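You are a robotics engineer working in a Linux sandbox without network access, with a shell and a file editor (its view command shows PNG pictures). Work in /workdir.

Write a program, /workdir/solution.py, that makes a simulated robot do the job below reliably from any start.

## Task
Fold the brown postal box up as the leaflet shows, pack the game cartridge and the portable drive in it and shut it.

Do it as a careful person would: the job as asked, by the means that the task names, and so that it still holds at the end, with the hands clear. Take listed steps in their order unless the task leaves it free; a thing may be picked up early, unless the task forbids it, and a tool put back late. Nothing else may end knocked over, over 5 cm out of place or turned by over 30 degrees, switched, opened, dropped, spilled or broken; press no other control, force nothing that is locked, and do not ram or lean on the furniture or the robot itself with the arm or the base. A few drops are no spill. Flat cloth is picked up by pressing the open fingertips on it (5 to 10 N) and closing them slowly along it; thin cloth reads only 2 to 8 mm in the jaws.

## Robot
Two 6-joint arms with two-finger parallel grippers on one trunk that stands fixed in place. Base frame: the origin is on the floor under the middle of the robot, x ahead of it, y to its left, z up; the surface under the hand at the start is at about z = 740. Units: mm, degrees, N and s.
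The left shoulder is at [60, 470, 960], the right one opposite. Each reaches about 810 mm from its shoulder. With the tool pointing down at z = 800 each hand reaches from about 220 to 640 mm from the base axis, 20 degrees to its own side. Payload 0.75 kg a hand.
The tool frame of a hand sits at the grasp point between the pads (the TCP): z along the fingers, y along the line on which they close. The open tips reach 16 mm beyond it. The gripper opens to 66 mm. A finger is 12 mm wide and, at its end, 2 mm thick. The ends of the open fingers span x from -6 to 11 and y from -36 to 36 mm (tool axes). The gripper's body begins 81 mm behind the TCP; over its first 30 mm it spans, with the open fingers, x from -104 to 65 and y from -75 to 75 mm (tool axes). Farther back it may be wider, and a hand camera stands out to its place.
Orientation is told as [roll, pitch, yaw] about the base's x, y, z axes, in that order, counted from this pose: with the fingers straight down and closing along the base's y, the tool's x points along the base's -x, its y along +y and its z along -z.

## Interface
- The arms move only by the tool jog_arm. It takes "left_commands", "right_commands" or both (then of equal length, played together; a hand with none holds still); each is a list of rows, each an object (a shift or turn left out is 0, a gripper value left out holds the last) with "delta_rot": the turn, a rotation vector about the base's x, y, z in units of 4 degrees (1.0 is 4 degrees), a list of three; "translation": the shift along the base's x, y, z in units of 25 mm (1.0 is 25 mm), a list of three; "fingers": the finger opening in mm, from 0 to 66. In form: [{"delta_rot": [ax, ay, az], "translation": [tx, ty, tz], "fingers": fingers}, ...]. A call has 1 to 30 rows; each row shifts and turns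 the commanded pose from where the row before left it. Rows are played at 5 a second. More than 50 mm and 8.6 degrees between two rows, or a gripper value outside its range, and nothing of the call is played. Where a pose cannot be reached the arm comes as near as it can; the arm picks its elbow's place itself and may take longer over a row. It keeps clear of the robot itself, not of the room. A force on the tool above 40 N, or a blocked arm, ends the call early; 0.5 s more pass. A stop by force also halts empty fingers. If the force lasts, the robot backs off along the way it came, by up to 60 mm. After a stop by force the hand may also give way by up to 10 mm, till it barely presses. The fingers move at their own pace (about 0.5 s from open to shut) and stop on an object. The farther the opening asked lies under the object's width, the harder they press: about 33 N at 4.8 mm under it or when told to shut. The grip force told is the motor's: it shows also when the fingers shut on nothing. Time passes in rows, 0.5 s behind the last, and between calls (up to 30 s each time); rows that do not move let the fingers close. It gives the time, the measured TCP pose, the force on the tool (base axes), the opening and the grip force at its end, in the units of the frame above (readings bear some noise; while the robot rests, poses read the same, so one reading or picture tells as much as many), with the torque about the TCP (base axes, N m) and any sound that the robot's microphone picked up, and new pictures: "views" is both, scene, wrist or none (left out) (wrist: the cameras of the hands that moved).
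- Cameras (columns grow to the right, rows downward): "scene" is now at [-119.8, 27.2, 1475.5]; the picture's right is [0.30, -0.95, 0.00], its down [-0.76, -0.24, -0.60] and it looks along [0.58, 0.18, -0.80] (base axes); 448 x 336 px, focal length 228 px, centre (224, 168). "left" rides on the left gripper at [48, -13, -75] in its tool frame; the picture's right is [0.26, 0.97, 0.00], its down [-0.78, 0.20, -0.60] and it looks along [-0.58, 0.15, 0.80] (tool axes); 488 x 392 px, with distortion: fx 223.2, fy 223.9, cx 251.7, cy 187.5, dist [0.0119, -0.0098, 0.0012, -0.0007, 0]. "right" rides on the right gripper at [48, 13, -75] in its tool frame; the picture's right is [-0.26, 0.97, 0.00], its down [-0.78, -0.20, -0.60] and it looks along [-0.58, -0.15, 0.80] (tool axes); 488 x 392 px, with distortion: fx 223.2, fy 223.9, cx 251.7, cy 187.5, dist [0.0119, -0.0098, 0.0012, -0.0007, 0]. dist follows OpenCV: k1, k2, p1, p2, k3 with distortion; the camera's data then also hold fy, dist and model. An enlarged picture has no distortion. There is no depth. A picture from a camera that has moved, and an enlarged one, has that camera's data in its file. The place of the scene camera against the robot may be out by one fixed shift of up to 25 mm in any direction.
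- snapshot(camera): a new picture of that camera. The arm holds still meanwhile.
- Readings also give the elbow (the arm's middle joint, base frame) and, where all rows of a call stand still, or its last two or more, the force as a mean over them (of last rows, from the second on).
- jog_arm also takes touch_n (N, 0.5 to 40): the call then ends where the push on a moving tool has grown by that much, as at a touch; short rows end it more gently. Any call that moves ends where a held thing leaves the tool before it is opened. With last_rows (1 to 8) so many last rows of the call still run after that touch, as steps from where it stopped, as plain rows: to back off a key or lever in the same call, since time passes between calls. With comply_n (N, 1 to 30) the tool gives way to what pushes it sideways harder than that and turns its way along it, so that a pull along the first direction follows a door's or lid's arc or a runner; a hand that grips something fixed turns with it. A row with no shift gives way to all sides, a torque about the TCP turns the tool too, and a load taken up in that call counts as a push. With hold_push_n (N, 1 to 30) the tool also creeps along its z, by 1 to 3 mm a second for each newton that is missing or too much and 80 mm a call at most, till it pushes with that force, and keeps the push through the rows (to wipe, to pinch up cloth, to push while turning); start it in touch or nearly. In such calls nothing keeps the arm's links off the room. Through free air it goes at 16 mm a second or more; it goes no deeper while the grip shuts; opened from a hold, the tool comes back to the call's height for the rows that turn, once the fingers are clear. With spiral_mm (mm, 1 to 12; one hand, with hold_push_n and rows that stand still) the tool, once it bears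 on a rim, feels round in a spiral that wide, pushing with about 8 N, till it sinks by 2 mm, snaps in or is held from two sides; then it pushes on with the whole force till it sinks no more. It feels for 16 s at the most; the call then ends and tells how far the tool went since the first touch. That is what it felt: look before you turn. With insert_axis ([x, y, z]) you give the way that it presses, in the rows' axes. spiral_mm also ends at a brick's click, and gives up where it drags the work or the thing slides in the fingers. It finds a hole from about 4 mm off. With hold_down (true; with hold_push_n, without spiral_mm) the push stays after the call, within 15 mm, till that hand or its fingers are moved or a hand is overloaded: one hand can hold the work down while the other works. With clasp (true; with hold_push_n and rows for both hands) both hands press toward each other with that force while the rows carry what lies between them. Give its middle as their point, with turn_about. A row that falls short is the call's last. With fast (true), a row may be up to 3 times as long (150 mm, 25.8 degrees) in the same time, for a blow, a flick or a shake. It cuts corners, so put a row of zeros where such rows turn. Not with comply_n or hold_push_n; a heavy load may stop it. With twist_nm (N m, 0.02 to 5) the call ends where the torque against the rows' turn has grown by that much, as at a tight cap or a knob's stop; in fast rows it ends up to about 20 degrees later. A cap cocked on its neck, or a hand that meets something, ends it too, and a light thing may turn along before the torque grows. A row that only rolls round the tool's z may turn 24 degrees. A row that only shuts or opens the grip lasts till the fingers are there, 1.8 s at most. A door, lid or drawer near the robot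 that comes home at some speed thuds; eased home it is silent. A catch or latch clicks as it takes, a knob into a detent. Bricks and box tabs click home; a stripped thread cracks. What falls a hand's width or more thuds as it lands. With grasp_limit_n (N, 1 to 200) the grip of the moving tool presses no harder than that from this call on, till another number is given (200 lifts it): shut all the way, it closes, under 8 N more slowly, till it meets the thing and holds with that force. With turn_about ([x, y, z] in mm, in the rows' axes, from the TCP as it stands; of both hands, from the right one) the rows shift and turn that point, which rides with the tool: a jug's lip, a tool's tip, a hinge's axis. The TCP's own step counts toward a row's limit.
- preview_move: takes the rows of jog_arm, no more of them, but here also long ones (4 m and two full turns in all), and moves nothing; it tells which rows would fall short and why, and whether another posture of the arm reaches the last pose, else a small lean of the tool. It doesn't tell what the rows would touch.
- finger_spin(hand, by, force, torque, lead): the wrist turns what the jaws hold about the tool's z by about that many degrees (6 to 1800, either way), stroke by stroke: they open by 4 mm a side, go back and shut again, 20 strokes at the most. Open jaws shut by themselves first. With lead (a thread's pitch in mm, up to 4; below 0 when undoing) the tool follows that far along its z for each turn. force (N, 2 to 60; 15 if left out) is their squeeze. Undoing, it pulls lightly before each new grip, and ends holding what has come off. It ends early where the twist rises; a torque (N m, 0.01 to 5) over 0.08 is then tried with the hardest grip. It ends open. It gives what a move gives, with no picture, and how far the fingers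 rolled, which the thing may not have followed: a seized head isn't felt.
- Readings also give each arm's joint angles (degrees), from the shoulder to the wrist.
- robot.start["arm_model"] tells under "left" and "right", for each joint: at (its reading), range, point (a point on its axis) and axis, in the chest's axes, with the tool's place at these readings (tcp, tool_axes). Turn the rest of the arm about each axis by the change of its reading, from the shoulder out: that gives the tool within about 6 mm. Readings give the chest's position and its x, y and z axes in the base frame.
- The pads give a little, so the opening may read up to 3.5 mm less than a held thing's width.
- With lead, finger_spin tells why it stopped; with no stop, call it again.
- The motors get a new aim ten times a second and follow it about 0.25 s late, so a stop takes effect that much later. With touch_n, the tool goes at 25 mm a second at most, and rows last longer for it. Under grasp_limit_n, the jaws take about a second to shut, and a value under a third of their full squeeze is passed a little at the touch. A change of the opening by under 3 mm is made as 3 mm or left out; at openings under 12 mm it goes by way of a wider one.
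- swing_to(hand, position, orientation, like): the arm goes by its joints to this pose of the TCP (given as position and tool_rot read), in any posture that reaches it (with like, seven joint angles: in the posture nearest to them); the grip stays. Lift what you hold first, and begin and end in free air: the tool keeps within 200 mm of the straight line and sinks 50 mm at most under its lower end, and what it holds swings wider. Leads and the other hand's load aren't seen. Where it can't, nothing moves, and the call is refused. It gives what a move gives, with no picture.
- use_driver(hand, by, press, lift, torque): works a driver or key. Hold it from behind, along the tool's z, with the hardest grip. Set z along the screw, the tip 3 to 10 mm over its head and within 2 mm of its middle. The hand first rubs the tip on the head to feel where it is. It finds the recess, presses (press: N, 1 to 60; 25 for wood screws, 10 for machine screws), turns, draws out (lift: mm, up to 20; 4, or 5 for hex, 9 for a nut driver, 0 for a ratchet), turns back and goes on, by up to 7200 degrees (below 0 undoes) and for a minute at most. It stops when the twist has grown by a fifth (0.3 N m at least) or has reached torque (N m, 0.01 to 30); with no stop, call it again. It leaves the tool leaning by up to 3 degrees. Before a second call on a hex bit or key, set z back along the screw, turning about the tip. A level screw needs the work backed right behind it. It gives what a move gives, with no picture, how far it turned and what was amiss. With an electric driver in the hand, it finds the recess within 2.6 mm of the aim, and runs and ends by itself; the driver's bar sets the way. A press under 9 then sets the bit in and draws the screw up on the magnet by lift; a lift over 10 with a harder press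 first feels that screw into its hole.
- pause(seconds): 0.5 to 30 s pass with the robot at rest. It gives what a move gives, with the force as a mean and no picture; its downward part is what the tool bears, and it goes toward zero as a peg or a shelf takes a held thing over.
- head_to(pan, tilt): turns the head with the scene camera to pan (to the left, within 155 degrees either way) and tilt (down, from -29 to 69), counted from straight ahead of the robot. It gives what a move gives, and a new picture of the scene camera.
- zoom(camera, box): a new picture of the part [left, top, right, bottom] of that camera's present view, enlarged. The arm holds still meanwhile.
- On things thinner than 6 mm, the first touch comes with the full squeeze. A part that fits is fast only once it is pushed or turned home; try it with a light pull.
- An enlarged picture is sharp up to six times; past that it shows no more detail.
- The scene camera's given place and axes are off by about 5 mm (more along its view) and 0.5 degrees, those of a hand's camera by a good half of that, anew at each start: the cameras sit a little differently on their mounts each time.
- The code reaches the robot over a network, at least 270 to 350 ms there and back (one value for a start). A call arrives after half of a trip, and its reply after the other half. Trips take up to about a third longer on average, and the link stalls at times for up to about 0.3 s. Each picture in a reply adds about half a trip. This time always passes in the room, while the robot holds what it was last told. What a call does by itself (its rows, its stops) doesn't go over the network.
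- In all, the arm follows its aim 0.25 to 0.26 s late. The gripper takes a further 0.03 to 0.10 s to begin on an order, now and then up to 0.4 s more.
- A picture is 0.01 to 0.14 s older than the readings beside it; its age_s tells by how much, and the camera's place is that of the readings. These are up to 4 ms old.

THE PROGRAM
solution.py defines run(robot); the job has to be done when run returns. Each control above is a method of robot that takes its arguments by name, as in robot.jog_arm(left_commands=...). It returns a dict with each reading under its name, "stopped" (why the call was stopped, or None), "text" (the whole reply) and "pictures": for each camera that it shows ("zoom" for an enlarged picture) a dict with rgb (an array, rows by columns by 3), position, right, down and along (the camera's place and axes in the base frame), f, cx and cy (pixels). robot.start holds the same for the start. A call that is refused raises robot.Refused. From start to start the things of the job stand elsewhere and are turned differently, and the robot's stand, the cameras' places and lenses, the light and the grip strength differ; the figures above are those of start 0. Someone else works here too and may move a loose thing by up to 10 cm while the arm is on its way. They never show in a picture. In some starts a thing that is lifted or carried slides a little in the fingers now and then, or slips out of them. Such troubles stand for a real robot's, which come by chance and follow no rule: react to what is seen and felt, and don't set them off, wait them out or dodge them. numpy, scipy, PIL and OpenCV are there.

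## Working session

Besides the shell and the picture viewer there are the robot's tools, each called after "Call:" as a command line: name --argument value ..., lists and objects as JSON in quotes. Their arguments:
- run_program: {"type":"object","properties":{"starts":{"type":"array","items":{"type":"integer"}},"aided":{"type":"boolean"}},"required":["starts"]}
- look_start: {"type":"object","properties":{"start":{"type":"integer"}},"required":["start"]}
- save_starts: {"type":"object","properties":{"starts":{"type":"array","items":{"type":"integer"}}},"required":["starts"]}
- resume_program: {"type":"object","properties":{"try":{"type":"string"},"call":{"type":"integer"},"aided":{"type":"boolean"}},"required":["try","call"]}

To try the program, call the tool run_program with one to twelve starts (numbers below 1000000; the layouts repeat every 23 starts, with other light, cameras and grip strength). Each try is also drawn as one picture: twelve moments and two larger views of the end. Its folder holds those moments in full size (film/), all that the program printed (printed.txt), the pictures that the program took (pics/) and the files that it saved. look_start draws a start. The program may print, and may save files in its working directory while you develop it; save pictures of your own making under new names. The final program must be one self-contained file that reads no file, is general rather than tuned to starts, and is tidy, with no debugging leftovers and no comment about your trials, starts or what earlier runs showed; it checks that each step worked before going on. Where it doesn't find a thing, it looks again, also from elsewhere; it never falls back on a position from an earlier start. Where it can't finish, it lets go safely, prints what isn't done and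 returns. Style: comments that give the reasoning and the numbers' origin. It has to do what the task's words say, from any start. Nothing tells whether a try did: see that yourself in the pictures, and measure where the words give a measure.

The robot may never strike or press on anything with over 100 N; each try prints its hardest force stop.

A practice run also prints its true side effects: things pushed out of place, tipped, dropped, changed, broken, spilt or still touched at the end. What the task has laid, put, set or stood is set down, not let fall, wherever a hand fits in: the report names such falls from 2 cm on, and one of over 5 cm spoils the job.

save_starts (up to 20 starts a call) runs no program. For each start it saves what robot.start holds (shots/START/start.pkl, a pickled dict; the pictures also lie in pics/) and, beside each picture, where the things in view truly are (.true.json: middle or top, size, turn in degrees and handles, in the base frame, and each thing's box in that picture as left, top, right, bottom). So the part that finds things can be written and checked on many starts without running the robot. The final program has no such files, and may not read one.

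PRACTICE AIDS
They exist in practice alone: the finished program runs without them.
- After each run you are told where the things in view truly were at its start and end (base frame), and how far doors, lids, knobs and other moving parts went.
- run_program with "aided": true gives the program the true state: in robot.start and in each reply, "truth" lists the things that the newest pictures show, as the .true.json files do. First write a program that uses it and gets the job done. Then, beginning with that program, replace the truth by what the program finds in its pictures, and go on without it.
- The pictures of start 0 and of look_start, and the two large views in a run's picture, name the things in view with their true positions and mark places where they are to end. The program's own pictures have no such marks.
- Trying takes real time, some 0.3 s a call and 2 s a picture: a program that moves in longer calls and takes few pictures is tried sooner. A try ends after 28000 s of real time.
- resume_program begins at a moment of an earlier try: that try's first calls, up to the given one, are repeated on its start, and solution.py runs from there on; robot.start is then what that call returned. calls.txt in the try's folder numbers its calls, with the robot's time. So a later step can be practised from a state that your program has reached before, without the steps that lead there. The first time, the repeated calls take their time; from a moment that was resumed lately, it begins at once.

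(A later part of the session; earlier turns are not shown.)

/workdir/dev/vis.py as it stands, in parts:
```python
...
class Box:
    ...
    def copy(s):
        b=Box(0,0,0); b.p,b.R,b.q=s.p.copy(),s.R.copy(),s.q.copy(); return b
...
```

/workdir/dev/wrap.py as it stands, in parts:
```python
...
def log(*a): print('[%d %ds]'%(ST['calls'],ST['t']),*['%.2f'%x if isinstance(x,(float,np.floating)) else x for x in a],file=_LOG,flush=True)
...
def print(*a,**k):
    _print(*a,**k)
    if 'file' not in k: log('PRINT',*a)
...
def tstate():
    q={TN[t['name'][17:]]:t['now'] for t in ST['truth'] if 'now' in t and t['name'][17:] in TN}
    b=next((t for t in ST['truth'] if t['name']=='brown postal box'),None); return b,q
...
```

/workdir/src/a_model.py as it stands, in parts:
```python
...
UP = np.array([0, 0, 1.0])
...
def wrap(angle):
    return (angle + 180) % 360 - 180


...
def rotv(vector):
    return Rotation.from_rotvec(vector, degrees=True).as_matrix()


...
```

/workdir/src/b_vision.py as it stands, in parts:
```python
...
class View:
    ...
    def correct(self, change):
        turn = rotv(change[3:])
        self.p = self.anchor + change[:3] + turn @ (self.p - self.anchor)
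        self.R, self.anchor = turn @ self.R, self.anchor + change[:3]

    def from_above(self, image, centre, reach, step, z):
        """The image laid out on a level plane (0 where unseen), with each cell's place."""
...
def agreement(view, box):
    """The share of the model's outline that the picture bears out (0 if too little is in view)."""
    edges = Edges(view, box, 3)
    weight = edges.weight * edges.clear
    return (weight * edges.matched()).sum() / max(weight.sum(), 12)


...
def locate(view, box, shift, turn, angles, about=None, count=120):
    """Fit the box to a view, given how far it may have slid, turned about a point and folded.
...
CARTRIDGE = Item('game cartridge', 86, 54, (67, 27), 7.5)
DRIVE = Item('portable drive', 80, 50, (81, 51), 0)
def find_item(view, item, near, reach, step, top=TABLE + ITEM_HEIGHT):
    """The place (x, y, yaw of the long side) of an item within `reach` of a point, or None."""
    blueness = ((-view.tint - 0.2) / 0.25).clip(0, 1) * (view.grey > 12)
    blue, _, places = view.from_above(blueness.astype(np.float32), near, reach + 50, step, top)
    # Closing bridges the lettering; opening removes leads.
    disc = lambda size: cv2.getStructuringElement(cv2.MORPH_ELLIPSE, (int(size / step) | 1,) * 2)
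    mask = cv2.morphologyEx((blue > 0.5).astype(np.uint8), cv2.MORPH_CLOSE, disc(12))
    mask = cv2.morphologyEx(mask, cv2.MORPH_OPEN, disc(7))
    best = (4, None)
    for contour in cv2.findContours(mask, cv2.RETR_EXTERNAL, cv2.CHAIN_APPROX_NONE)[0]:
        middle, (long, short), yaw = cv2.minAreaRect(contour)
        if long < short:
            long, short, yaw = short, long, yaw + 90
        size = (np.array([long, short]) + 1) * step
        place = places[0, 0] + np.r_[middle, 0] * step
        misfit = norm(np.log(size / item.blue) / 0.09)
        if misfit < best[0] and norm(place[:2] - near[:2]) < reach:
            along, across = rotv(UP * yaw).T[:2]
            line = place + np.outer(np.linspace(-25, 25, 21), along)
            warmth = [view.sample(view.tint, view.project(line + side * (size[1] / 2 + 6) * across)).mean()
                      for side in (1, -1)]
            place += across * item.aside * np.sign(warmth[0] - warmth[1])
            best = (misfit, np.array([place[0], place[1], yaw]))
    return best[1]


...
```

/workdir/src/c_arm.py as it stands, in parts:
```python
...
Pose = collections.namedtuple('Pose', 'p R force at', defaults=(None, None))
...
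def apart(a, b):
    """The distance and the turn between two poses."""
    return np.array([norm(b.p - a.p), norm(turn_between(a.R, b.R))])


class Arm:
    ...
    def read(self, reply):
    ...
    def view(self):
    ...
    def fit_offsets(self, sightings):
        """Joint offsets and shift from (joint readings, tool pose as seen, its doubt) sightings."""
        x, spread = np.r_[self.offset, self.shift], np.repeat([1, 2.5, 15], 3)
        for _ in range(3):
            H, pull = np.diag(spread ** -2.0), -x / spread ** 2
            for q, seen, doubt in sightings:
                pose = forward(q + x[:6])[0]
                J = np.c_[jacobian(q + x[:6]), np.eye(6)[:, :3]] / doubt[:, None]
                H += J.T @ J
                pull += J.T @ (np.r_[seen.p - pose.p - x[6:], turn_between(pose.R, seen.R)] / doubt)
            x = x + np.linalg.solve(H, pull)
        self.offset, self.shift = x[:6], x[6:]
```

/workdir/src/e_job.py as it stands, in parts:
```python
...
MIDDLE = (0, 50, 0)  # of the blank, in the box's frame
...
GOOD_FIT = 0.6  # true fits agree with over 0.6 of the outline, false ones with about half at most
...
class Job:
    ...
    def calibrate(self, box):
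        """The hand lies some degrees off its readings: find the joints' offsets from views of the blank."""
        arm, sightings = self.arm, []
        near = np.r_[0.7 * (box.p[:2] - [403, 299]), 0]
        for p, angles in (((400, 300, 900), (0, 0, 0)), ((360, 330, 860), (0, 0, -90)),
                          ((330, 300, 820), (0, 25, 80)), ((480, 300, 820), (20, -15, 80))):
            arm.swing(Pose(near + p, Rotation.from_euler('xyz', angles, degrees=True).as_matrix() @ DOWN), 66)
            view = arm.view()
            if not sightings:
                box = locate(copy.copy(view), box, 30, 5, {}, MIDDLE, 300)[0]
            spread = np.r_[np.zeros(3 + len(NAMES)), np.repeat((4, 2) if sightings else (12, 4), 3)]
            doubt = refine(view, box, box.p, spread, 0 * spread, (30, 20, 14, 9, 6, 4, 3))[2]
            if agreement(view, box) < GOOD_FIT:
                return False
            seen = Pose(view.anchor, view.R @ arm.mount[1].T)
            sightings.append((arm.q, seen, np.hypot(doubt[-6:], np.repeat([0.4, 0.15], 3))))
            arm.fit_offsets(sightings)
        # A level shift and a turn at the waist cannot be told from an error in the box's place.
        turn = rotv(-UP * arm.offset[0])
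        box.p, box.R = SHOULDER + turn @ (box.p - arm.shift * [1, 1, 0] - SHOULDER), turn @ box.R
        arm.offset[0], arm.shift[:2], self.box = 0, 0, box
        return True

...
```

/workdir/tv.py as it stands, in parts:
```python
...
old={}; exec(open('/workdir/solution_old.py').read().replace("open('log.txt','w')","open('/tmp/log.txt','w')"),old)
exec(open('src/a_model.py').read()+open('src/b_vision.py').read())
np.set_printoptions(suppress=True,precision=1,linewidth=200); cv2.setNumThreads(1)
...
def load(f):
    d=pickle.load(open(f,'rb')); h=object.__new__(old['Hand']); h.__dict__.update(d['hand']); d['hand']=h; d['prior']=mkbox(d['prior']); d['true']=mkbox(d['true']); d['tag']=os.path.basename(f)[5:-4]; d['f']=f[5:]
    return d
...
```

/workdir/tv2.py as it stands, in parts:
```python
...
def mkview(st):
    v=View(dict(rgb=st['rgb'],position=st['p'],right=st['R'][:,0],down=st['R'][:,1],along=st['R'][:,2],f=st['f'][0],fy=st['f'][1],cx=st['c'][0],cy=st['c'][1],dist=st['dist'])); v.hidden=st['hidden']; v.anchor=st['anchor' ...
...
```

```bash
cd /workdir && sed -n 391,760p src/e_job.py
```

```text
                                 lambda option: [pose(*option, angle) for angle in np.linspace(0, over, 9)])
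        self.approach(lambda box: ear_pose(box, name, box[name], flip, -40, 28), 30, {name: 7})
        for depth in (-8, 35):
            grip = ear_pose(self.box, name, self.box[name], flip, depth, 28)
            arm.line(grip, 9)
        self.pinch(grip, 3)
        self.flex([pose(name, flip, angle) for angle in np.linspace(0, over, 28)], 5,
                  [pose(name, flip, angle) for angle in np.r_[np.linspace(over, 4, 20)[1:], 2, 0]])
        arm.follow([pose(name, flip, 0, depth) for depth in (35, 35, 35, 22, 5, -15, -30, -45)], 26, True, FULL_GRIP)
        self.look(self.box.folded({'front': 43, name: 90, PANELS[name][0]: 89}), 10, 5,
                  {'front': 6, 'side-': 3, 'side+': 3, **dict.fromkeys(EARS, 4)})

    def bend_top(self, _):
        """Hold the inner wall, stand the front wall against the ears and start the crease on top of
        it; then take the box along, to where its lid points at the wall of the room."""
        def way(box):
            out = [box.folded(front=angle) for angle in np.linspace(box['front'], 90, 11)]
            out += [box.folded(front=90, top=angle) for angle in np.linspace(box['top'], 44, 13)[1:]]
            back = [box.folded(front=90 - 40 * t, top=44 - 24 * t) for t in np.linspace(0, 1, 13)[1:]]
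            return out, back + [back[-1].toward(FOR_ROLL, t) for t in np.linspace(0, 1, box.steps_to(FOR_ROLL))]

        arm = self.arm
        flip = arm.easiest((1, -1), lambda flip: [rim_pose(box, flip) for box in sum(way(self.box), [])[::3]])
        self.approach(lambda box: rim_pose(box, flip, 80), 34, {'front': 3}, 880)
        for short in (55, 2):
            arm.line(rim_pose(self.box, flip, short), 9)
        self.pinch(rim_pose(self.box, flip), 3)
        out, back = way(self.box)
        self.flex([rim_pose(box, flip) for box in out], 3, [rim_pose(box, flip) for box in back])
        arm.follow([rim_pose(back[-1], flip, short) for short in (2, 2, 2, 15, 35, 55, 70, 80)], 34, True, FULL_GRIP)
        self.look(back[-1], 4, 1, {'front': 6, 'top': 6})

    def raise_front(self):
        self.achieve('raise the front wall', lambda: self.box['front'] > 33, self.tip_forward, 3, ['front', *EARS])
        self.achieve('bend the top of the front wall', lambda: self.box['front'] + self.box['top'] > 58,
                     self.bend_top, 3, ['front', 'top'])

    def reach_rim(self, crease, gap):
        """Bring the inner finger up to the outside of the raised front, just under its free edge."""
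        u, z = crease.local(self.box.at('inner', (0, -INNER_Y, -HALF_T)))
        self.arm.travel(crease.pose(u + 14, z + 12, 0, gap), gap, 860)
        self.arm.line(crease.pose(u + 14, min(z - 6, 80), 0, gap), 9)
        return u + 9, min(z - 6, 80)

    def push_to_wall(self, flip, gap):
        """Slide the box back until its flap meets the wall of the room, which then keeps it from
        sliding away from the fingers. The card is the spring: this takes about 2 N."""
        for _ in range(3):
            crease, was = Crease(self.box, 'front', flip), self.box
            u, z = self.reach_rim(crease, gap)
            self.arm.follow([crease.pose(u - by, z + min(by / 8, 5), 0, gap)
                             for by in np.r_[np.linspace(0, 70, 15), 60, 50, 40, 30]], free=True)
            for back, height in ((25, 110), (70, 135)):
                self.arm.line(crease.pose(u - back, height, 0, gap), 18)
            expected = was.folded()
            expected.p -= crease.out * 40
            self.look(expected, 15, 2, {'front': 6, 'top': 4})
            if norm(self.box.p - was.p) < 54:
                return
        raise Failed('nothing stops the box')

    def roll(self, _):
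        """Roll the top and the inner wall over the ears, and bring the tabs to their slots."""
        arm, gap, high = self.arm, 44, 86
        if abs(self.box.yaw - FOR_ROLL.yaw) > 9:
            self.drag(FOR_ROLL)
        flip = arm.easiest((1, -1), lambda flip: [Crease(self.box, 'front', flip).pose(u, z, 0, gap) for u, z in
                                                  ((70, 110), (50, high), (-80, high), (-60, 15), (0, 15))])
        self.push_to_wall(flip, gap)
        crease = Crease(self.box, 'front', flip)

        def arc(u, z, radius, angle):
            """A point on the outer face of a panel that turns about (u, z), from upright inward."""
            return u - radius * sind(angle) + HALF_T * cosd(angle), z + radius * cosd(angle) + HALF_T * sind(angle)

        def lean_on(u, z, angle, force):
            pose = crease.pose(u + TIP_THICKNESS * np.clip((90 - angle) / 20, 0, 1), z, 0, gap)
            return pushing(pose, -force * (crease.out * cosd(angle) + UP * sind(angle)), crease.at(u, z))

        # The back of the inner finger stands the wall up and lays the rest level about its top edge.
        u, z = self.reach_rim(crease, gap)
        arm.follow([lean_on(x, min(z + (u - x) / 6, high), 0, 1) for x in np.arange(u, 4, -6)])
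        way = [lean_on(*arc(0, 49.6, 38, angle), angle, min(2 + angle / 7.5, 6)) for angle in np.linspace(6, 96, 16)]
        arm.follow(way[:8])
        arm.follow(way[8:])
        # Its tip then turns the inner wall down about the top's far edge; the outer finger backs the wall.
        way, gaps = [], []
        for angle in np.linspace(102, 130, 8):
            u, z = arc(-7, 49, 34, angle)
            gaps.append(min(gap, 1 - u + np.interp(angle, [102, 120], [3, 0])))
            way.append(pushing(crease.pose(u, z, 0, gaps[-1]), -UP * 7 * sind(angle), crease.at(u, z)))
        arm.follow(way, gaps)
        # Both fingers go down astride the wall and close, which folds the inner wall against the ears.
        gap = arm.opening
        arm.follow([crease.pose(3 - gap, z - 2 + t * (7 - z), 5 * t, gap, press)
                    for t, press in zip(np.linspace(0, 1, 7), (7, 7, 7, 7, 6, 5, 3))])
        gaps = np.r_[np.linspace(gap, 8, 10)[1:], 8, 8]
        arm.follow([crease.pose(2 - x, 5, 5, x, 2) for x in gaps], np.r_[gaps[:-2] - 2, 0, 0], limit=FULL_GRIP)
        self.seat_tabs(crease, 2)

    def seat_tabs(self, crease, tries):
        """Pinch the double wall lightly and pull it down, until both tabs have clicked into their slots."""
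        arm = self.arm
        astride = lambda z, gap, press=0: crease.pose(-3.3 - gap / 2, z, 0, gap, press, 0, 0.5)
        for attempt in range(tries):
            if attempt and arm.clicks:
                break
            arm.follow([astride(z, 22) for z in (8, 10, 15, 17)], 22, limit=FULL_GRIP)
            arm.follow([astride(17, 10)] * 6, 0, limit=9)
            for squeeze in (9, 12, 8):
                arm.follow([astride(9, 10, press) for press in (4, 8, 10, 10, 10, 10, 10, 10)], 0, limit=squeeze)
                if arm.clicks > 1:
                    break
        # The inner finger leaves sideways first, so that it cannot lift the inner wall out again.
        z = crease.local(arm.tip())[1]
        way = [(-16, z, 20), (-24, z + 3, 30), (-34, z + 8, 44), (-44, z + 14, 60), (-47, z + 24, 66),
               (-47, z + 40, 66), (-44, 75, 66), (-40, 90, 66)]
        arm.follow([crease.pose(u, z, 0, gap) for u, z, gap in way], [gap for _, _, gap in way], True, FULL_GRIP)
        self.look(self.box.folded({'front': 90, 'top': 82, 'inner': 97, 'side-': 89, 'side+': 89}), 3, 1,
                  {'front': 4, 'top': 4, 'inner': 4, 'side-': 3, 'side+': 3})

    def press_top(self):
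        """Press the top of the double wall level, which drives the tabs fully home."""
        def pose(box, flip, z, press=0):
            crease = Crease(box, 'front')
            point = crease.at(-4.5, z)
            return pushing(tips_at(point, tool_axes(-UP, crease.along * flip)), -UP * press, point)

        arm = self.arm
        flip = arm.easiest((1, -1), lambda flip: [pose(self.box, flip, z) for z in (90, 45)])
        self.approach(lambda box: pose(box, flip, 85), 60, {'front': 2})
        arm.line(pose(self.box, flip, 60), 9)
        arm.follow([pose(self.box, flip, z) for z in (56, 53)] + [pose(self.box, flip, 52, 10)] * 4)
        arm.follow([pose(self.box, flip, 52, 20)] * 4)
        arm.follow([pose(self.box, flip, 52, press) for press in (15, 5)]
                   + [pose(self.box, flip, z) for z in (55, 62, 75, 90)])
        self.look(self.box.folded(top=87, inner=92), 2, 0.7, {'front': 3, 'top': 3, 'inner': 3})

    def lock_front(self):
        def rolled():
            return self.box['front'] > 78 and self.box['top'] + self.box['inner'] > 155

        def lock(attempt):
            if attempt:
                flip = self.arm.easiest((1, -1), lambda flip: [Crease(self.box, 'front', flip).pose(-18, 16, 0, 30)])
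                self.approach(lambda box: Crease(box, 'front', flip).pose(-18.3, 75, 0, 30), 30)
                self.arm.line(Crease(self.box, 'front', flip).pose(-18.3, 16, 0, 30), 9)
                self.seat_tabs(Crease(self.box, 'front', flip), 1)
            self.press_top()
            pressed.append(self.arm.clicks)

        self.arm.clicks, pressed, creases = 0, [0], ['front', 'top', 'inner']
        self.achieve('roll the front wall over', rolled, self.roll, 3, creases)
        self.achieve('lock the tabs', lambda: pressed[-1] > 1, lock, 3, creases, must=False)
        if not (self.arm.clicks and rolled()):
            raise Failed('the tabs did not click home')

    # ---- back wall, contents and lid
    def tip_back(self, _):
        """Crease the back wall by holding the front wall and tipping the box onto its back."""
        def pose(flip, angle):
            return front_pose(self.box.turned((0, FRONT_Y, 0), [-angle, 0, 0], min(angle / 5, 1.5)), flip, 18)

        self.drag(FOR_LID)
        arm, over = self.arm, 94
        flip = arm.easiest((1, -1), lambda flip: [pose(flip, angle) for angle in np.linspace(0, over, 8)])
        self.approach(lambda box: front_pose(box, flip, 90), 40)
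        for z in (58, 18):
            arm.line(front_pose(self.box, flip, z), 9)
        self.pinch(pose(flip, 0), 10)
        self.flex([pose(flip, angle) for angle in np.linspace(0, over, 25)[1:]], 7,
                  [pose(flip, angle) for angle in np.r_[np.linspace(over, 4, 20)[1:], 2, 0]])
        arm.follow([front_pose(self.box, flip, z) for z in (18, 18, 18, 30, 50, 70, 90)], 40, True, FULL_GRIP)
        self.look(self.box.folded({'back': 42, 'back ear-': 90, 'back ear+': 90}), 4, 1, {'back': 8, 'lid': 3})

    def raise_back(self):
        self.achieve('raise the back wall', lambda: self.box['back'] > 30, self.tip_back, 3, ['back', 'lid'])

    def spot(self, item):
        """Where an item lies, as seen from the head or else by the hand camera from several places."""
        place = find_item(self.scene(), item, np.array([420, 150]), 330, 2)
        for point in (self.box.p[:2], (330, 80), (520, 100), (420, -30), (570, 280), (280, 330)):
            if place is None:
                self.arm.travel(overlook(np.array(point), 930), 66, 900)
                place = find_item(self.arm.view(), item, np.array(point), 200, 1.5)
        if place is None:
            raise Failed(f'the {item.name} is not to be seen')
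        return place

    def item_grip(self, place):
        """The margin of the better grip on an item, and the hand's turn against the item for it."""
        return max((self.arm.ease([item_pose(place, turn, z) for z in (CARRY_HEIGHT, TABLE + 5)]), turn)
                   for turn in (0, 180))

    def slide_item(self, place):
        """Slide an item that lies too far off, or too near the stand, to where it can be gripped."""
        way = [np.r_[place[:2], TABLE + ITEM_HEIGHT]]
        while len(way) < 4 or self.item_grip(np.r_[way[-1][:2], place[2]])[0] < 12 and len(way) < 25:
            way.append(way[-1] + np.r_[8 * unit(FOR_ITEMS - place[:2]), 0])
        options = [(heading, tilt) for tilt in (0, 15, -15, 35, -35) for heading in range(0, 360, 30)]
        eases = [self.arm.ease([press_pose(point, *option) for point in (way[0] + UP * 40, way[0], way[-1])])
                 for option in options]
        best = np.argmax([min(ease, 10) - abs(tilt) / 10 for ease, (_, tilt) in zip(eases, options)])
        self.arm.travel(press_pose(way[0] + UP * 40, *options[best]), 26, 880)
        self.slide([press_pose(point, *options[best]) for point in way], 7)
        return np.r_[way[-1][:2], place[2]]

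    def set_down(self, place, turn, z):
        """Lower the held item until it lies on what is under it, then let go and rise."""
        arm = self.arm
        for height, step in ((CARRY_HEIGHT - 10, 8), (z + 12, 8), (z, 4)):
            try:
                arm.line(item_pose(place, turn, height), step)
            except Halted:
                if height > z:
                    raise
        arm.follow([item_pose(place, turn, z + rise) for rise in (0, 0, 0, 8, 25, 45, CARRY_HEIGHT - z)],
                   self.held.width + 6, True, FULL_GRIP)
        self.held = None

    def carry(self, item, place, turn):
        """Take an item to the free half of the box. Gives where it should now lie."""
        arm = self.arm
        holds = lambda: abs(arm.opening - item.width) < 4
        for z in (TABLE + 28, TABLE + 5):
            arm.line(item_pose(place, turn, z), 10)
        arm.follow([item_pose(place, turn, TABLE + 5)] * 5, 0, True, FULL_GRIP)
        low = arm.tip()[2]
        if holds():
            arm.line(item_pose(place, turn, CARRY_HEIGHT), 15)
        if not holds():
            raise Halted(f'the {item.name} is not in the fingers')
        # Side by side and along y, the two items leave 7 mm for each finger.
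        side = np.sign(-(self.packed[0] - self.box.p[:2]) @ self.box.R[:2, 0]) if self.packed else -1
        target = lambda: np.r_[self.box.at('base', (33 * side, 3, 0))[:2], self.box.yaw + 90]
        self.held = item
        try:
            for _ in range(3):
                over = item_pose(target(), self.item_grip(target())[1], CARRY_HEIGHT + 5)
                arm.swing(over)
                self.look(self.box, 3, 1)
                if norm(arm.tip()[:2] - target()[:2]) < 15:
                    break
            if not holds():
                raise Halted(f'the {item.name} slipped out')
            # It may have slid along the fingers on the way.
            seen = find_item(arm.view(), item, arm.tip(), 40, 1, arm.tip()[2] - low + TABLE + ITEM_HEIGHT)
            along = self.box.R[:2, 1]
            slid = 0 if seen is None else (seen[:2] - arm.tip()[:2]) @ along
            self.set_down(target() - np.r_[along * slid, 0], self.item_grip(target())[1], low + 2.5)
        except (Halted, Failed):
            if holds():
                arm.line(shifted(arm.pose, UP * max(CARRY_HEIGHT - arm.tip()[2], 0)), 12)
                arm.swing(item_pose(place, turn, CARRY_HEIGHT))
                self.set_down(place, turn, low)
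            self.held = None
            raise
        return target()

    def lies_inside(self, item, place):
        corners = np.array([(x * item.length, y * item.width, 0) for x in (-0.5, 0.5) for y in (-0.5, 0.5)])
        x, y, _ = ((corners @ rotv(UP * place[2]).T + np.r_[place[:2] - self.box.p[:2], 0]) @ self.box.R).T
        alone = all(norm(place[:2] - other) > 48 for other in self.packed)
        return abs(x).max() < SIDE_X + 2 and y.min() > 4 - FRONT_Y and y.max() < FRONT_Y and alone

    def pack_item(self, item, place):
        arm = self.arm
        for _ in range(12):
            ease, turn = self.item_grip(place)
            try:
                arm.travel(item_pose(place, turn, CARRY_HEIGHT) if ease > 0 else overlook(place, 880), 66)
                place = find_item(arm.view(), item, place, 130, 1)
                if place is None:
                    place = self.spot(item)
                    continue
                if self.lies_inside(item, place):
                    self.packed.append(place[:2])
                    return
                ease, turn = self.item_grip(place)
                if ease < 3:
                    place = self.slide_item(place)
                elif (apart(arm.pose, item_pose(place, turn, CARRY_HEIGHT)) < [30, 15]).all():
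                    place = self.carry(item, place, turn)
            except Halted as trouble:
                print(f'Could not pack the {item.name}: {str(trouble)[:120]}')
                self.back_off()
                self.search({})
                place = self.spot(item)
        raise Failed(f'could not pack the {item.name}')

    def pack(self):
        places = {item: self.spot(item) for item in (CARTRIDGE, DRIVE)}
        for item in sorted(places, key=lambda item: -self.item_grip(places[item])[0]):
            self.pack_item(item, places[item])

    def close_lid(self, _):
        """The flap has to be folded past square while it goes in behind the front wall. So the fingers
        lift the lid from behind, close over the ridge between lid and flap, and carry both forward."""
        arm, over, (far, near) = self.arm, 112, LID_REACH

        def lifting(box, flip):
            back, lid, flap = box['back'], box['lid'], box['flap']
            pose, gap = lid_pose(box.folded(back=80, lid=7, flap=80), flip, 28)
            knots = [(back, lid, flap, 15), (max(58, back + 3), lid + 2, flap + 10, 35),
                     (80, 7, 80, np.degrees(np.arcsin(flip * pose.R[2, 1])))]
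            return [lid_pose(box.folded(back=b, lid=l, flap=f), flip, 28, lean, gap, by_flap=True)
                    for b, l, f, lean in between(knots, 18)]

        def behind(box, flip, back, rise):
            return shifted(lifting(box, flip)[0][0], box.R[:, 1] * back + UP * rise)

        def play(way, under, rows):
            for k in range(0, len(way), rows):
                arm.follow([pose for pose, _ in way[k:k + rows]], [gap - under for _, gap in way[k:k + rows]])

        self.drag_for_lid()
        flip = arm.easiest((1, -1), lambda flip: [pose for pose, _ in lifting(self.box, flip)[::6]]
                           + [lid_pose(lid_at(self.box, total, over), flip, 28)[0] for total in (138, 165)])
        self.approach(lambda box: behind(box, flip, 20, 35), 43, {'back': 2, 'lid': 2, 'flap': 3}, 930)
        box = self.box
        arm.line(behind(box, flip, 10, 0), 10)
        play(lifting(box, flip), 0, 6)
        knots = [(80, 7, 80, 28), (85, 9, 100, far), (89, 14, over, far)]
        play([lid_pose(box.folded(back=b, lid=l, flap=f), flip, reach) for b, l, f, reach in between(knots, 13)[1:]], 1, 4)
        # The ridge creeps out of the fingers on the way, so they close further before the flap enters.
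        play([lid_pose(lid_at(box, total, over), flip, np.interp(total, [140, 150], [far, near]))
              for total in np.r_[np.linspace(104, 150, 21)[1:], np.linspace(150, 165, 10)[1:]]], 1, 10)
        # The flap's edge is now inside: the front finger opens clear of the wall as the other presses on.
        gap, lean = lid_pose(lid_at(box, 165, over), flip, near)[1], 15 - over / 2
        way = [lid_pose(lid_at(box, total, 90), flip, near,
                        np.interp(total, [165, 167, 174, 180], [lean, 0.7 * lean, -4, 0]),
                        np.interp(total, [165, 168, 174], [gap, gap + 5, 52]), np.interp(total, [165, 170, 180], [1, 3, 4]))
               for total in np.r_[np.linspace(165, 180, 13)[1:], 180, 180, 180]]
        play(way, 0, 3)
        arm.pause(10)
        arm.follow([shifted(way[-1][0], UP * z) for z in (0, 3, 10, 25, 45, 70, 100)])
        self.box = lid_at(box, 180, 90)
        self.search({'back': 6, 'lid': 12})

    def drag_for_lid(self):
        if norm(self.box.p - FOR_LID.p) > 45:
            self.drag(FOR_LID)

    def shut(self):
        self.achieve('shut the lid', lambda: self.box['back'] + self.box['lid'] > 170, self.close_lid, 1, ['back', 'lid'])


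def run(robot):
    job = Job(robot)
    steps = [('find the box', job.get_ready), ('fold up the sides', job.fold_sides),
             ('turn in the ears', job.fold_ears), ('raise the front wall', job.raise_front),
             ('roll it over and lock its tabs', job.lock_front), ('fold the wings and the flap', job.fold_wings_and_flap),
             ('raise the back wall', job.raise_back), ('pack the cartridge and the drive', job.pack),
             ('shut the lid', job.shut)]
    for k, (what, step) in enumerate(steps):
        try:
            step()
            print('Done:', what)
        except (Failed, Halted) as trouble:
            print(f'Stopped: {trouble}. Not done:', '; '.join(name for name, _ in steps[k:]))
            job.back_off()
            break
    with contextlib.suppress(Halted):
        job.arm.travel(PARK, 66, 930)
```

```bash
cd /workdir && cat dev/wrap.py tv2.py mk.py
```

```text
import pickle,base64,zlib,time,traceback,signal
np.set_printoptions(suppress=True,precision=1,linewidth=200)
LIMIT=2400; T0=time.time(); _LOG=open('log.txt','w'); ST={'calls':0,'truth':[],'t':0,'F':0,'job':None}; VIEWS={}
def log(*a): print('[%d %ds]'%(ST['calls'],ST['t']),*['%.2f'%x if isinstance(x,(float,np.floating)) else x for x in a],file=_LOG,flush=True)
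_print=print
def print(*a,**k):
    _print(*a,**k)
    if 'file' not in k: log('PRINT',*a)
TN={'left side':'side-','right side':'side+','left front ear':'front ear-','right front ear':'front ear+','left back ear':'back ear-','right back ear':'back ear+','front wall':'front','wall top':'top','inner wall':'inner','back wall':'back','lid':'lid','left lid wing':'wing-','right lid wing':'wing+','lid flap':'flap'}
SH=lambda n:n.replace('front ear','fe').replace('back ear','be')
def tstate():
    q={TN[t['name'][17:]]:t['now'] for t in ST['truth'] if 'now' in t and t['name'][17:] in TN}
    b=next((t for t in ST['truth'] if t['name']=='brown postal box'),None); return b,q
def truth(names=None):
    b,q=tstate()
    return ('(%d,%d,%d,%d,t%d) '%(*b['centre'],b['yaw'],b['tilt']) if b else '')+' '.join('%s=%.0f'%(SH(n),q[n]) for n in NAMES if n in q and (abs(q[n])>2 if names is None else n in names))
def titem(name): return next(((*t['centre'],t['yaw'],t['tilt']) for t in ST['truth'] if t['name']==name),None)
SEEN=set()
class Spy:
    def __init__(s,robot): s._r=robot; s.start=robot.start; s.Refused=robot.Refused
    def __getattr__(s,n):
        f=getattr(s._r,n)
        def g(**k):
            if time.time()-T0>LIMIT: raise SystemError('time guard')
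            fn=[fr.name for fr in traceback.extract_stack()]; watch=n=='jog_arm' and 'follow' in fn and 'line' not in fn and any(w in fn for w in VIEWS)
            if watch: k['views']='scene'
            try: r=f(**k)
            except s.Refused as e: log('REFUSED',n,str(e)[:200]); raise
            ST['calls']+=1; ST['t']=r.get('time',ST['t'])
            if r.get('pictures') and r.get('truth'): T=r['truth']; ST['truth']=T.get('things',[]) if isinstance(T,dict) else T
            if watch: w=next(w for w in VIEWS if w in fn); log('     ',w,'F',r['left_ft_force'],'g',r['left_gripper_width'],r['left_gripper_force'],truth(VIEWS[w]))
            for line in r.get('text','').splitlines():
                if re.search('heard|leant|stopped in|out of reach|hardest press|thud|crack',line): log('TEXT',line[:170],'/'.join(fn[-7:-3]))
            return r
        return g
def draw(v,box):
    im=(255*(v.rgb/255)**0.75).astype(np.uint8).copy(); e=Edges(v,box,3)
    for uv,g,c in zip(e.uv,e.matched(),e.clear): cv2.circle(im,tuple(np.round((uv-.5)*8).astype(int)),8,((0,255,0) if c else (0,255,255)) if g else ((255,0,0) if c else (255,0,255)),-1,cv2.LINE_AA,3)
    return im[...,::-1]
_locate=locate
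def locate(view,box,shift,turn,angles,about=None,count=120):
    before=copy.copy(view); t=time.time(); out=_locate(view,box,shift,turn,angles,about,count); new=out[0]; b,q=tstate()
    tag=[fr.name for fr in traceback.extract_stack() if fr.name not in('glance','look','locate','timed','<lambda>','achieve','act')][-2:]
    err=' err(%.0f,%.0f,%.1f)'%(*(new.p[:2]-b['centre'][:2]),wrap(new.yaw-b['yaw'])) if b else ''
    log('  see','/'.join(tag),'a=%.2f'%agreement(view,new),'(%.0f,%.0f,%.0f)'%(*new.p[:2],new.yaw)+err,' '.join('%s=%.0f'%(SH(n),new[n]) for n in NAMES if n in angles),'| off:',' '.join('%s%+.0f'%(SH(n),new[n]-q[n]) for n in q if abs(new[n]-q[n])>3.5),'| T',truth(angles),'%.1fs'%(time.time()-t))
    cv2.imwrite('v%03d_%s.jpg'%(ST['calls'],tag[-1]),draw(view,new))
    st=dict(before.__dict__); st['rgb']=st['rgb'].astype(np.uint8); [st.pop(k) for k in('grey','brown','tint')]
    pickle.dump(dict(view=st,box=box.__dict__,args=(shift,turn,angles,about,count),new=new.__dict__,true=(b,q)),open('s%03d_%s.pkl'%(ST['calls'],tag[-1]),'wb'))
    return out
_find_item=find_item
def find_item(view,item,near,reach,step,top=TABLE+ITEM_HEIGHT):
    out=_find_item(view,item,near,reach,step,top); log('  item',item.name,reach,out,'T',titem(item.name))
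    st=dict(view.__dict__); st['rgb']=st['rgb'].astype(np.uint8); [st.pop(k) for k in('grey','brown','tint')]
    pickle.dump(dict(view=st,args=(tuple(item),near,reach,step,top),out=out,true=titem(item.name)),open('i%03d_%s.pkl'%(ST['calls'],item.name[0]),'wb')); return out
_feel=Job.feel_height
def feel(s,point,expected): log('     feel %.1f'%(point[2]-expected)); _feel(s,point,expected)
Job.feel_height=feel
_pinch=Job.pinch
def pinch(s,*a):
    try: _pinch(s,*a)
    finally: log('     pinch',s.arm.opening,s.arm.squeeze)
Job.pinch=pinch
_cal=Job.calibrate
def cal(s,box):
    ok=_cal(s,box); log('cal',ok,s.arm.offset,s.arm.shift,s.box and (s.box.p,s.box.yaw),truth()); return ok
Job.calibrate=cal
def enc(o): return ('#',type(o).__name__,{k:enc(v) for k,v in o.__dict__.items() if k!='robot'}) if isinstance(o,(Job,Arm,Box)) else ('#','Pose',tuple(o)) if isinstance(o,Pose) else o
def dec(o):
    if not(isinstance(o,tuple) and len(o)==3 and isinstance(o[0],str) and o[0]=='#'): return o
    if o[1]=='Pose': return Pose(*o[2])
    x=object.__new__(globals()[o[1]]); x.__dict__.update({k:dec(v) for k,v in o[2].items()}); return x
STEPS=['get_ready','fold_sides','fold_ears','raise_front','lock_front','fold_wings_and_flap','raise_back','pack','shut']
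def stepped(name):
    f=getattr(Job,name)
    def timed(s):
        if CK:
            d=pickle.loads(zlib.decompress(base64.b64decode(CK)))
            if STEPS.index(name)<STEPS.index(d['step']): return
            if name==d['step']: r=s.arm.robot; s.__dict__.update(dec(d['job']).__dict__); s.arm.robot=r; ST['calls']=d['calls']
        ST['job']=s; log('STEP',name); pickle.dump(dict(job=enc(s),step=name,calls=ST['calls']),open('ck_%s.pkl'%name,'wb')); f(s)
    setattr(Job,name,timed)
_run=run
def setup(robot): pass
def run(robot):
    def boom(*a): raise SystemError('wall clock guard')
    try: signal.signal(signal.SIGALRM,boom); signal.alarm(LIMIT)
    except Exception as e: pass
    T=robot.start.get('truth') or []; ST['truth']=T.get('things',[]) if isinstance(T,dict) else T; setup(robot)
    for n in STEPS: stepped(n)
    robot=Spy(robot)
    try: _run(robot)
    except Exception: log('CRASH',traceback.format_exc()); raise
    robot.snapshot(camera='scene'); log('END',truth(),titem('game cartridge'),titem('portable drive'),'wall %.0f'%(time.time()-T0))
import sys,glob,pickle,os,time
exec(''.join(open(f).read()+'\n' for f in sorted(glob.glob('src/*.py'))))
np.set_printoptions(suppress=True,precision=1,linewidth=200); cv2.setNumThreads(1)
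def mkview(st):
    v=View(dict(rgb=st['rgb'],position=st['p'],right=st['R'][:,0],down=st['R'][:,1],along=st['R'][:,2],f=st['f'][0],fy=st['f'][1],cx=st['c'][0],cy=st['c'][1],dist=st['dist'])); v.hidden=st['hidden']; v.anchor=st['anchor']; return v
def mkbox(d):
    b=Box(0,0,0); b.__dict__.update(d); return b
def tile(ims,cols,out):
    h=max(i.shape[0] for i in ims); w=max(i.shape[1] for i in ims); M=np.zeros((h*-(-len(ims)//cols),w*cols,3),np.uint8)
    for k,i in enumerate(ims): M[k//cols*h:k//cols*h+i.shape[0],k%cols*w:k%cols*w+i.shape[1]]=i
    cv2.imwrite(out,M[...,::-1])
"""python3 mk.py            -> tidy solution.py
   python3 mk.py dev [extra.py] [checkpoint.pkl] -> with logging"""
import sys,glob,base64,zlib,pickle
src=''.join(open(f).read().rstrip('\n')+'\n\n\n' for f in sorted(glob.glob('src/*.py'))).rstrip('\n')+'\n'
if len(sys.argv)>1:
    ck=None
    if len(sys.argv)>3:
        raw=open(sys.argv[3],'rb').read(); ck=base64.b64encode(zlib.compress(raw)).decode(); print('resume at call',pickle.loads(raw)['calls'])
    src+=f'\nCK={ck!r}\n'+open('dev/wrap.py').read()+(open(sys.argv[2]).read() if len(sys.argv)>2 else '')
open('solution.py','w').write(src); print(src.count('\n'),'lines')
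```

```bash
cd /workdir && python3 - <<'EOF'
import re
def sub(f,a,b):
    s=open(f).read(); assert s.count(a)==1,(f,a,s.count(a)); open(f,'w').write(s.replace(a,b))
sub('src/e_job.py','''        arm, sightings = self.arm, []
        near =''','''        arm, sightings = self.arm, []
        arm.offset, arm.shift = np.zeros(6), np.zeros(3)
        near =''')
sub('src/e_job.py','''                box = locate(copy.copy(view), box, 30, 5, {}, MIDDLE, 300)[0]
''','''                # The head tells the blank's turn better than the hand yet can, so the view is moved to suit.
                found = locate(copy.copy(view), box, 30, 5, {}, MIDDLE, 300)[0]
                turn = UP * wrap(box.yaw - found.yaw)
                view.correct(np.r_[box.p + rotv(turn) @ (view.anchor - found.p) - view.anchor, turn])
''')
sub('src/e_job.py','''            if agreement(view, box) < GOOD_FIT:
                return False
            seen = Pose(view.anchor, view.R @ arm.mount[1].T)
            sightings.append((arm.q, seen, np.hypot(doubt[-6:], np.repeat([0.4, 0.15], 3))))
            arm.fit_offsets(sightings)
''','''            if agreement(view, box) > GOOD_FIT:
                seen = Pose(view.anchor, view.R @ arm.mount[1].T)
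                sightings.append((arm.q, seen, np.hypot(doubt[-6:], np.repeat([0.4, 0.15], 3))))
                arm.fit_offsets(sightings)
            elif not sightings:
                break
        if len(sightings) < 3 or abs(arm.offset[0]) > 4:  # the blank was moved meanwhile
            return False
''')
sub('src/c_arm.py','np.repeat([1, 2.5, 15], 3)','np.array([2, 1, 1, 2.5, 2.5, 2.5, 40, 40, 15])')
sub('src/b_vision.py','''    blueness = ((-view.tint - 0.2) / 0.25).clip(0, 1) * (view.grey > 12)
    blue, _, places = view.from_above(blueness.astype(np.float32), near, reach + 50, step, top)
    # Closing bridges the lettering; opening removes leads.
    disc = lambda size: cv2.getStructuringElement(cv2.MORPH_ELLIPSE, (int(size / step) | 1,) * 2)
    mask = cv2.morphologyEx((blue > 0.5).astype(np.uint8), cv2.MORPH_CLOSE, disc(12))
    mask = cv2.morphologyEx(mask, cv2.MORPH_OPEN, disc(7))
    best = (4, None)
    for contour in cv2.findContours(mask, cv2.RETR_EXTERNAL, cv2.CHAIN_APPROX_NONE)[0]:
''','''    def disc(size):
        return cv2.getStructuringElement(cv2.MORPH_ELLIPSE, (int(size / step) | 1,) * 2)

    def patches(mask):
        """Closing bridges the lettering; opening removes leads."""
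        mask = cv2.morphologyEx(mask.astype(np.uint8), cv2.MORPH_CLOSE, disc(12))
        return cv2.morphologyEx(mask, cv2.MORPH_OPEN, disc(7))

    blueness = (-view.tint).clip(0.2, 0.85) * (view.grey > 12)
    blue, _, places = view.from_above(blueness.astype(np.float32), near, reach + 50, step, top)
    # Where the two lie close together, the drive's deeper blue (0.9 against 0.55) tells them apart.
    deep = patches(blue > 0.72)
    masks = patches(blue > 0.36), deep if item is DRIVE else patches((blue > 0.36) > cv2.dilate(deep, disc(9)))
    best = (4, None)
    for contour in (c for mask in masks for c in cv2.findContours(mask, cv2.RETR_EXTERNAL, cv2.CHAIN_APPROX_NONE)[0]):
''')
EOF
cat > /tmp/ti.py <<'EOF'
exec(open('tv2.py').read())
for f in sorted(glob.glob('runs/079_start*/i*.pkl')):
    d=pickle.load(open(f,'rb')); v=mkview(d['view']); a=list(d['args']); a[0]=DRIVE if a[0][0]==DRIVE.name else CARTRIDGE
    o=find_item(v,*a); t=d['true']
    e=lambda o: None if o is None or t is None else np.r_[o[:2]-t[:2],(o[2]-t[3]+90)%180-90]
    print(f[5:],a[2],e(d['out']),e(o))
EOF
OMP_NUM_THREADS=1 python3 /tmp/ti.py
```

```text
079_start0/i019_g.pkl 330 [13.  -5.5  0.2] [12.3 -5.4  0.9]
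079_start0/i023_g.pkl 130 [-1.1  5.3  1.1] [-1.2  5.4  0.9]
079_start0/i028_p.pkl 330 [ 9. -5. -1.] [ 9. -5. -1.]
079_start0/i032_p.pkl 130 [-1.6  6.3  0.1] [-1.6  6.4  0.3]
079_start1/i019_g.pkl 330 [15.5  8.8  1. ] [15.7  9.  -0. ]
079_start1/i023_g.pkl 130 [-8.3 -1.9  0.1] [-8.2 -1.8  0.1]
079_start1/i034_g.pkl 130 None [-10.2 -10.7  -1. ]
079_start1/i039_p.pkl 330 None [8.7 8.8 0.3]
079_start1/i043_p.pkl 200 None None
079_start1/i047_p.pkl 200 None [-9.   0.7 -1.3]
079_start1/i051_p.pkl 200 None None
079_start1/i055_p.pkl 200 None [-7.2 -1.  -0.6]
079_start1/i059_p.pkl 200 None None
079_start1/i063_p.pkl 200 None None
079_start14/i019_g.pkl 330 [24.9  5.5  0.4] [24.6  5.4 -0.2]
079_start14/i023_g.pkl 130 [8.9 9.3 0.5] [8.9 9.3 0.6]
079_start14/i028_p.pkl 330 [21.4  4.5  0.4] [21.1  4.7  0.4]
079_start14/i032_p.pkl 130 [ 3.7 12.3  1.1] [ 3.7 12.2  0.8]
079_start18/i019_g.pkl 330 [-7.9 -4.9  1.3] [-7.9 -5.2  0.7]
079_start18/i023_g.pkl 130 [-3.5 -0.8 -0.1] [-2.9  0.2 -1.7]
079_start18/i034_g.pkl 130 [-3.5 -1.6  0.5] [-3.5 -1.6  0.4]
079_start18/i039_p.pkl 330 [-12.4  -8.5  -0.2] [-13.   -8.4  -0.9]
079_start18/i043_p.pkl 130 [-7.2  1.5 -0.4] [-7.   1.4 -0.5]
079_start18/i054_p.pkl 130 [-3.6 -1.6  0.5] [-3.7 -1.6  0.3]
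079_start22/i019_g.pkl 330 [24.5  6.8 -0.7] [24.5  6.7  0.1]
079_start22/i023_g.pkl 130 [-13.6  -7.5  -4.3] [-13.7  -7.5  -4.1]
079_start22/i035_g.pkl 130 [-15.2 -12.7  -4.6] [-15.2 -12.7  -6.5]
079_start22/i040_p.pkl 330 [24.7  7.9 -1.1] [24.3  7.8 -0.5]
079_start22/i044_p.pkl 130 [-26.4 -20.6  -4.7] [-26.4 -20.6  -4.9]
079_start22/i055_p.pkl 130 [-14.9 -18.2  -4.5] [-14.8 -18.2  -4.2]
079_start5/i017_g.pkl 330 [-1.1  8.3  0.9] [-0.9  7.5 -1. ]
079_start5/i021_g.pkl 130 [-9.5  3.9  0.3] [-9.7  3.8  0.6]
079_start5/i032_g.pkl 130 None [-7.8  1.6 -0.3]
079_start5/i037_p.pkl 330 None [-6.3  7.5  0.8]
079_start5/i041_p.pkl 200 None None
079_start5/i045_p.pkl 200 None [-11.9   2.1   0.3]
079_start5/i049_p.pkl 200 None [-7.9  0.8  2.6]
079_start5/i053_p.pkl 200 None [-10.2   1.3   0.8]
079_start5/i057_p.pkl 200 None None
079_start5/i061_p.pkl 200 None None
079_start9/i019_g.pkl 330 [ 8.5 12.   0. ] [ 8.3 12.1  0. ]
079_start9/i023_g.pkl 130 [-2.5  0.3  0. ] [-2.6  0.4  0. ]
079_start9/i028_p.pkl 330 [ 3.5 12.5  1. ] [ 3.5 12.5  1. ]
079_start9/i032_p.pkl 130 [-3.2  1.8  1. ] [-3.2  1.8  1. ]
```

```bash
cd /workdir && cat > dev/f1.py <<'EOF'
VIEWS={'close_lid':['back','lid','flap','wing-','wing+'],'roll':['front','top','inner']}
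def setup(robot):
    global LID_REACH
    b,q=tstate(); k=int(abs(b['centre'][0])+abs(b['centre'][1]))%3 if b else 0
    LID_REACH=[(30,25.5),(28,25),(28,28)][k]; log('LID',LID_REACH)
EOF
OMP_NUM_THREADS=1 timeout 100 python3 mock.py 6 0 2>&1 | tail -8; python3 mk.py dev dev/f1.py
```

```text
6 calls 367 sim 766 cpu 4
0 calls 379 sim 789 cpu 5
1913 lines
```

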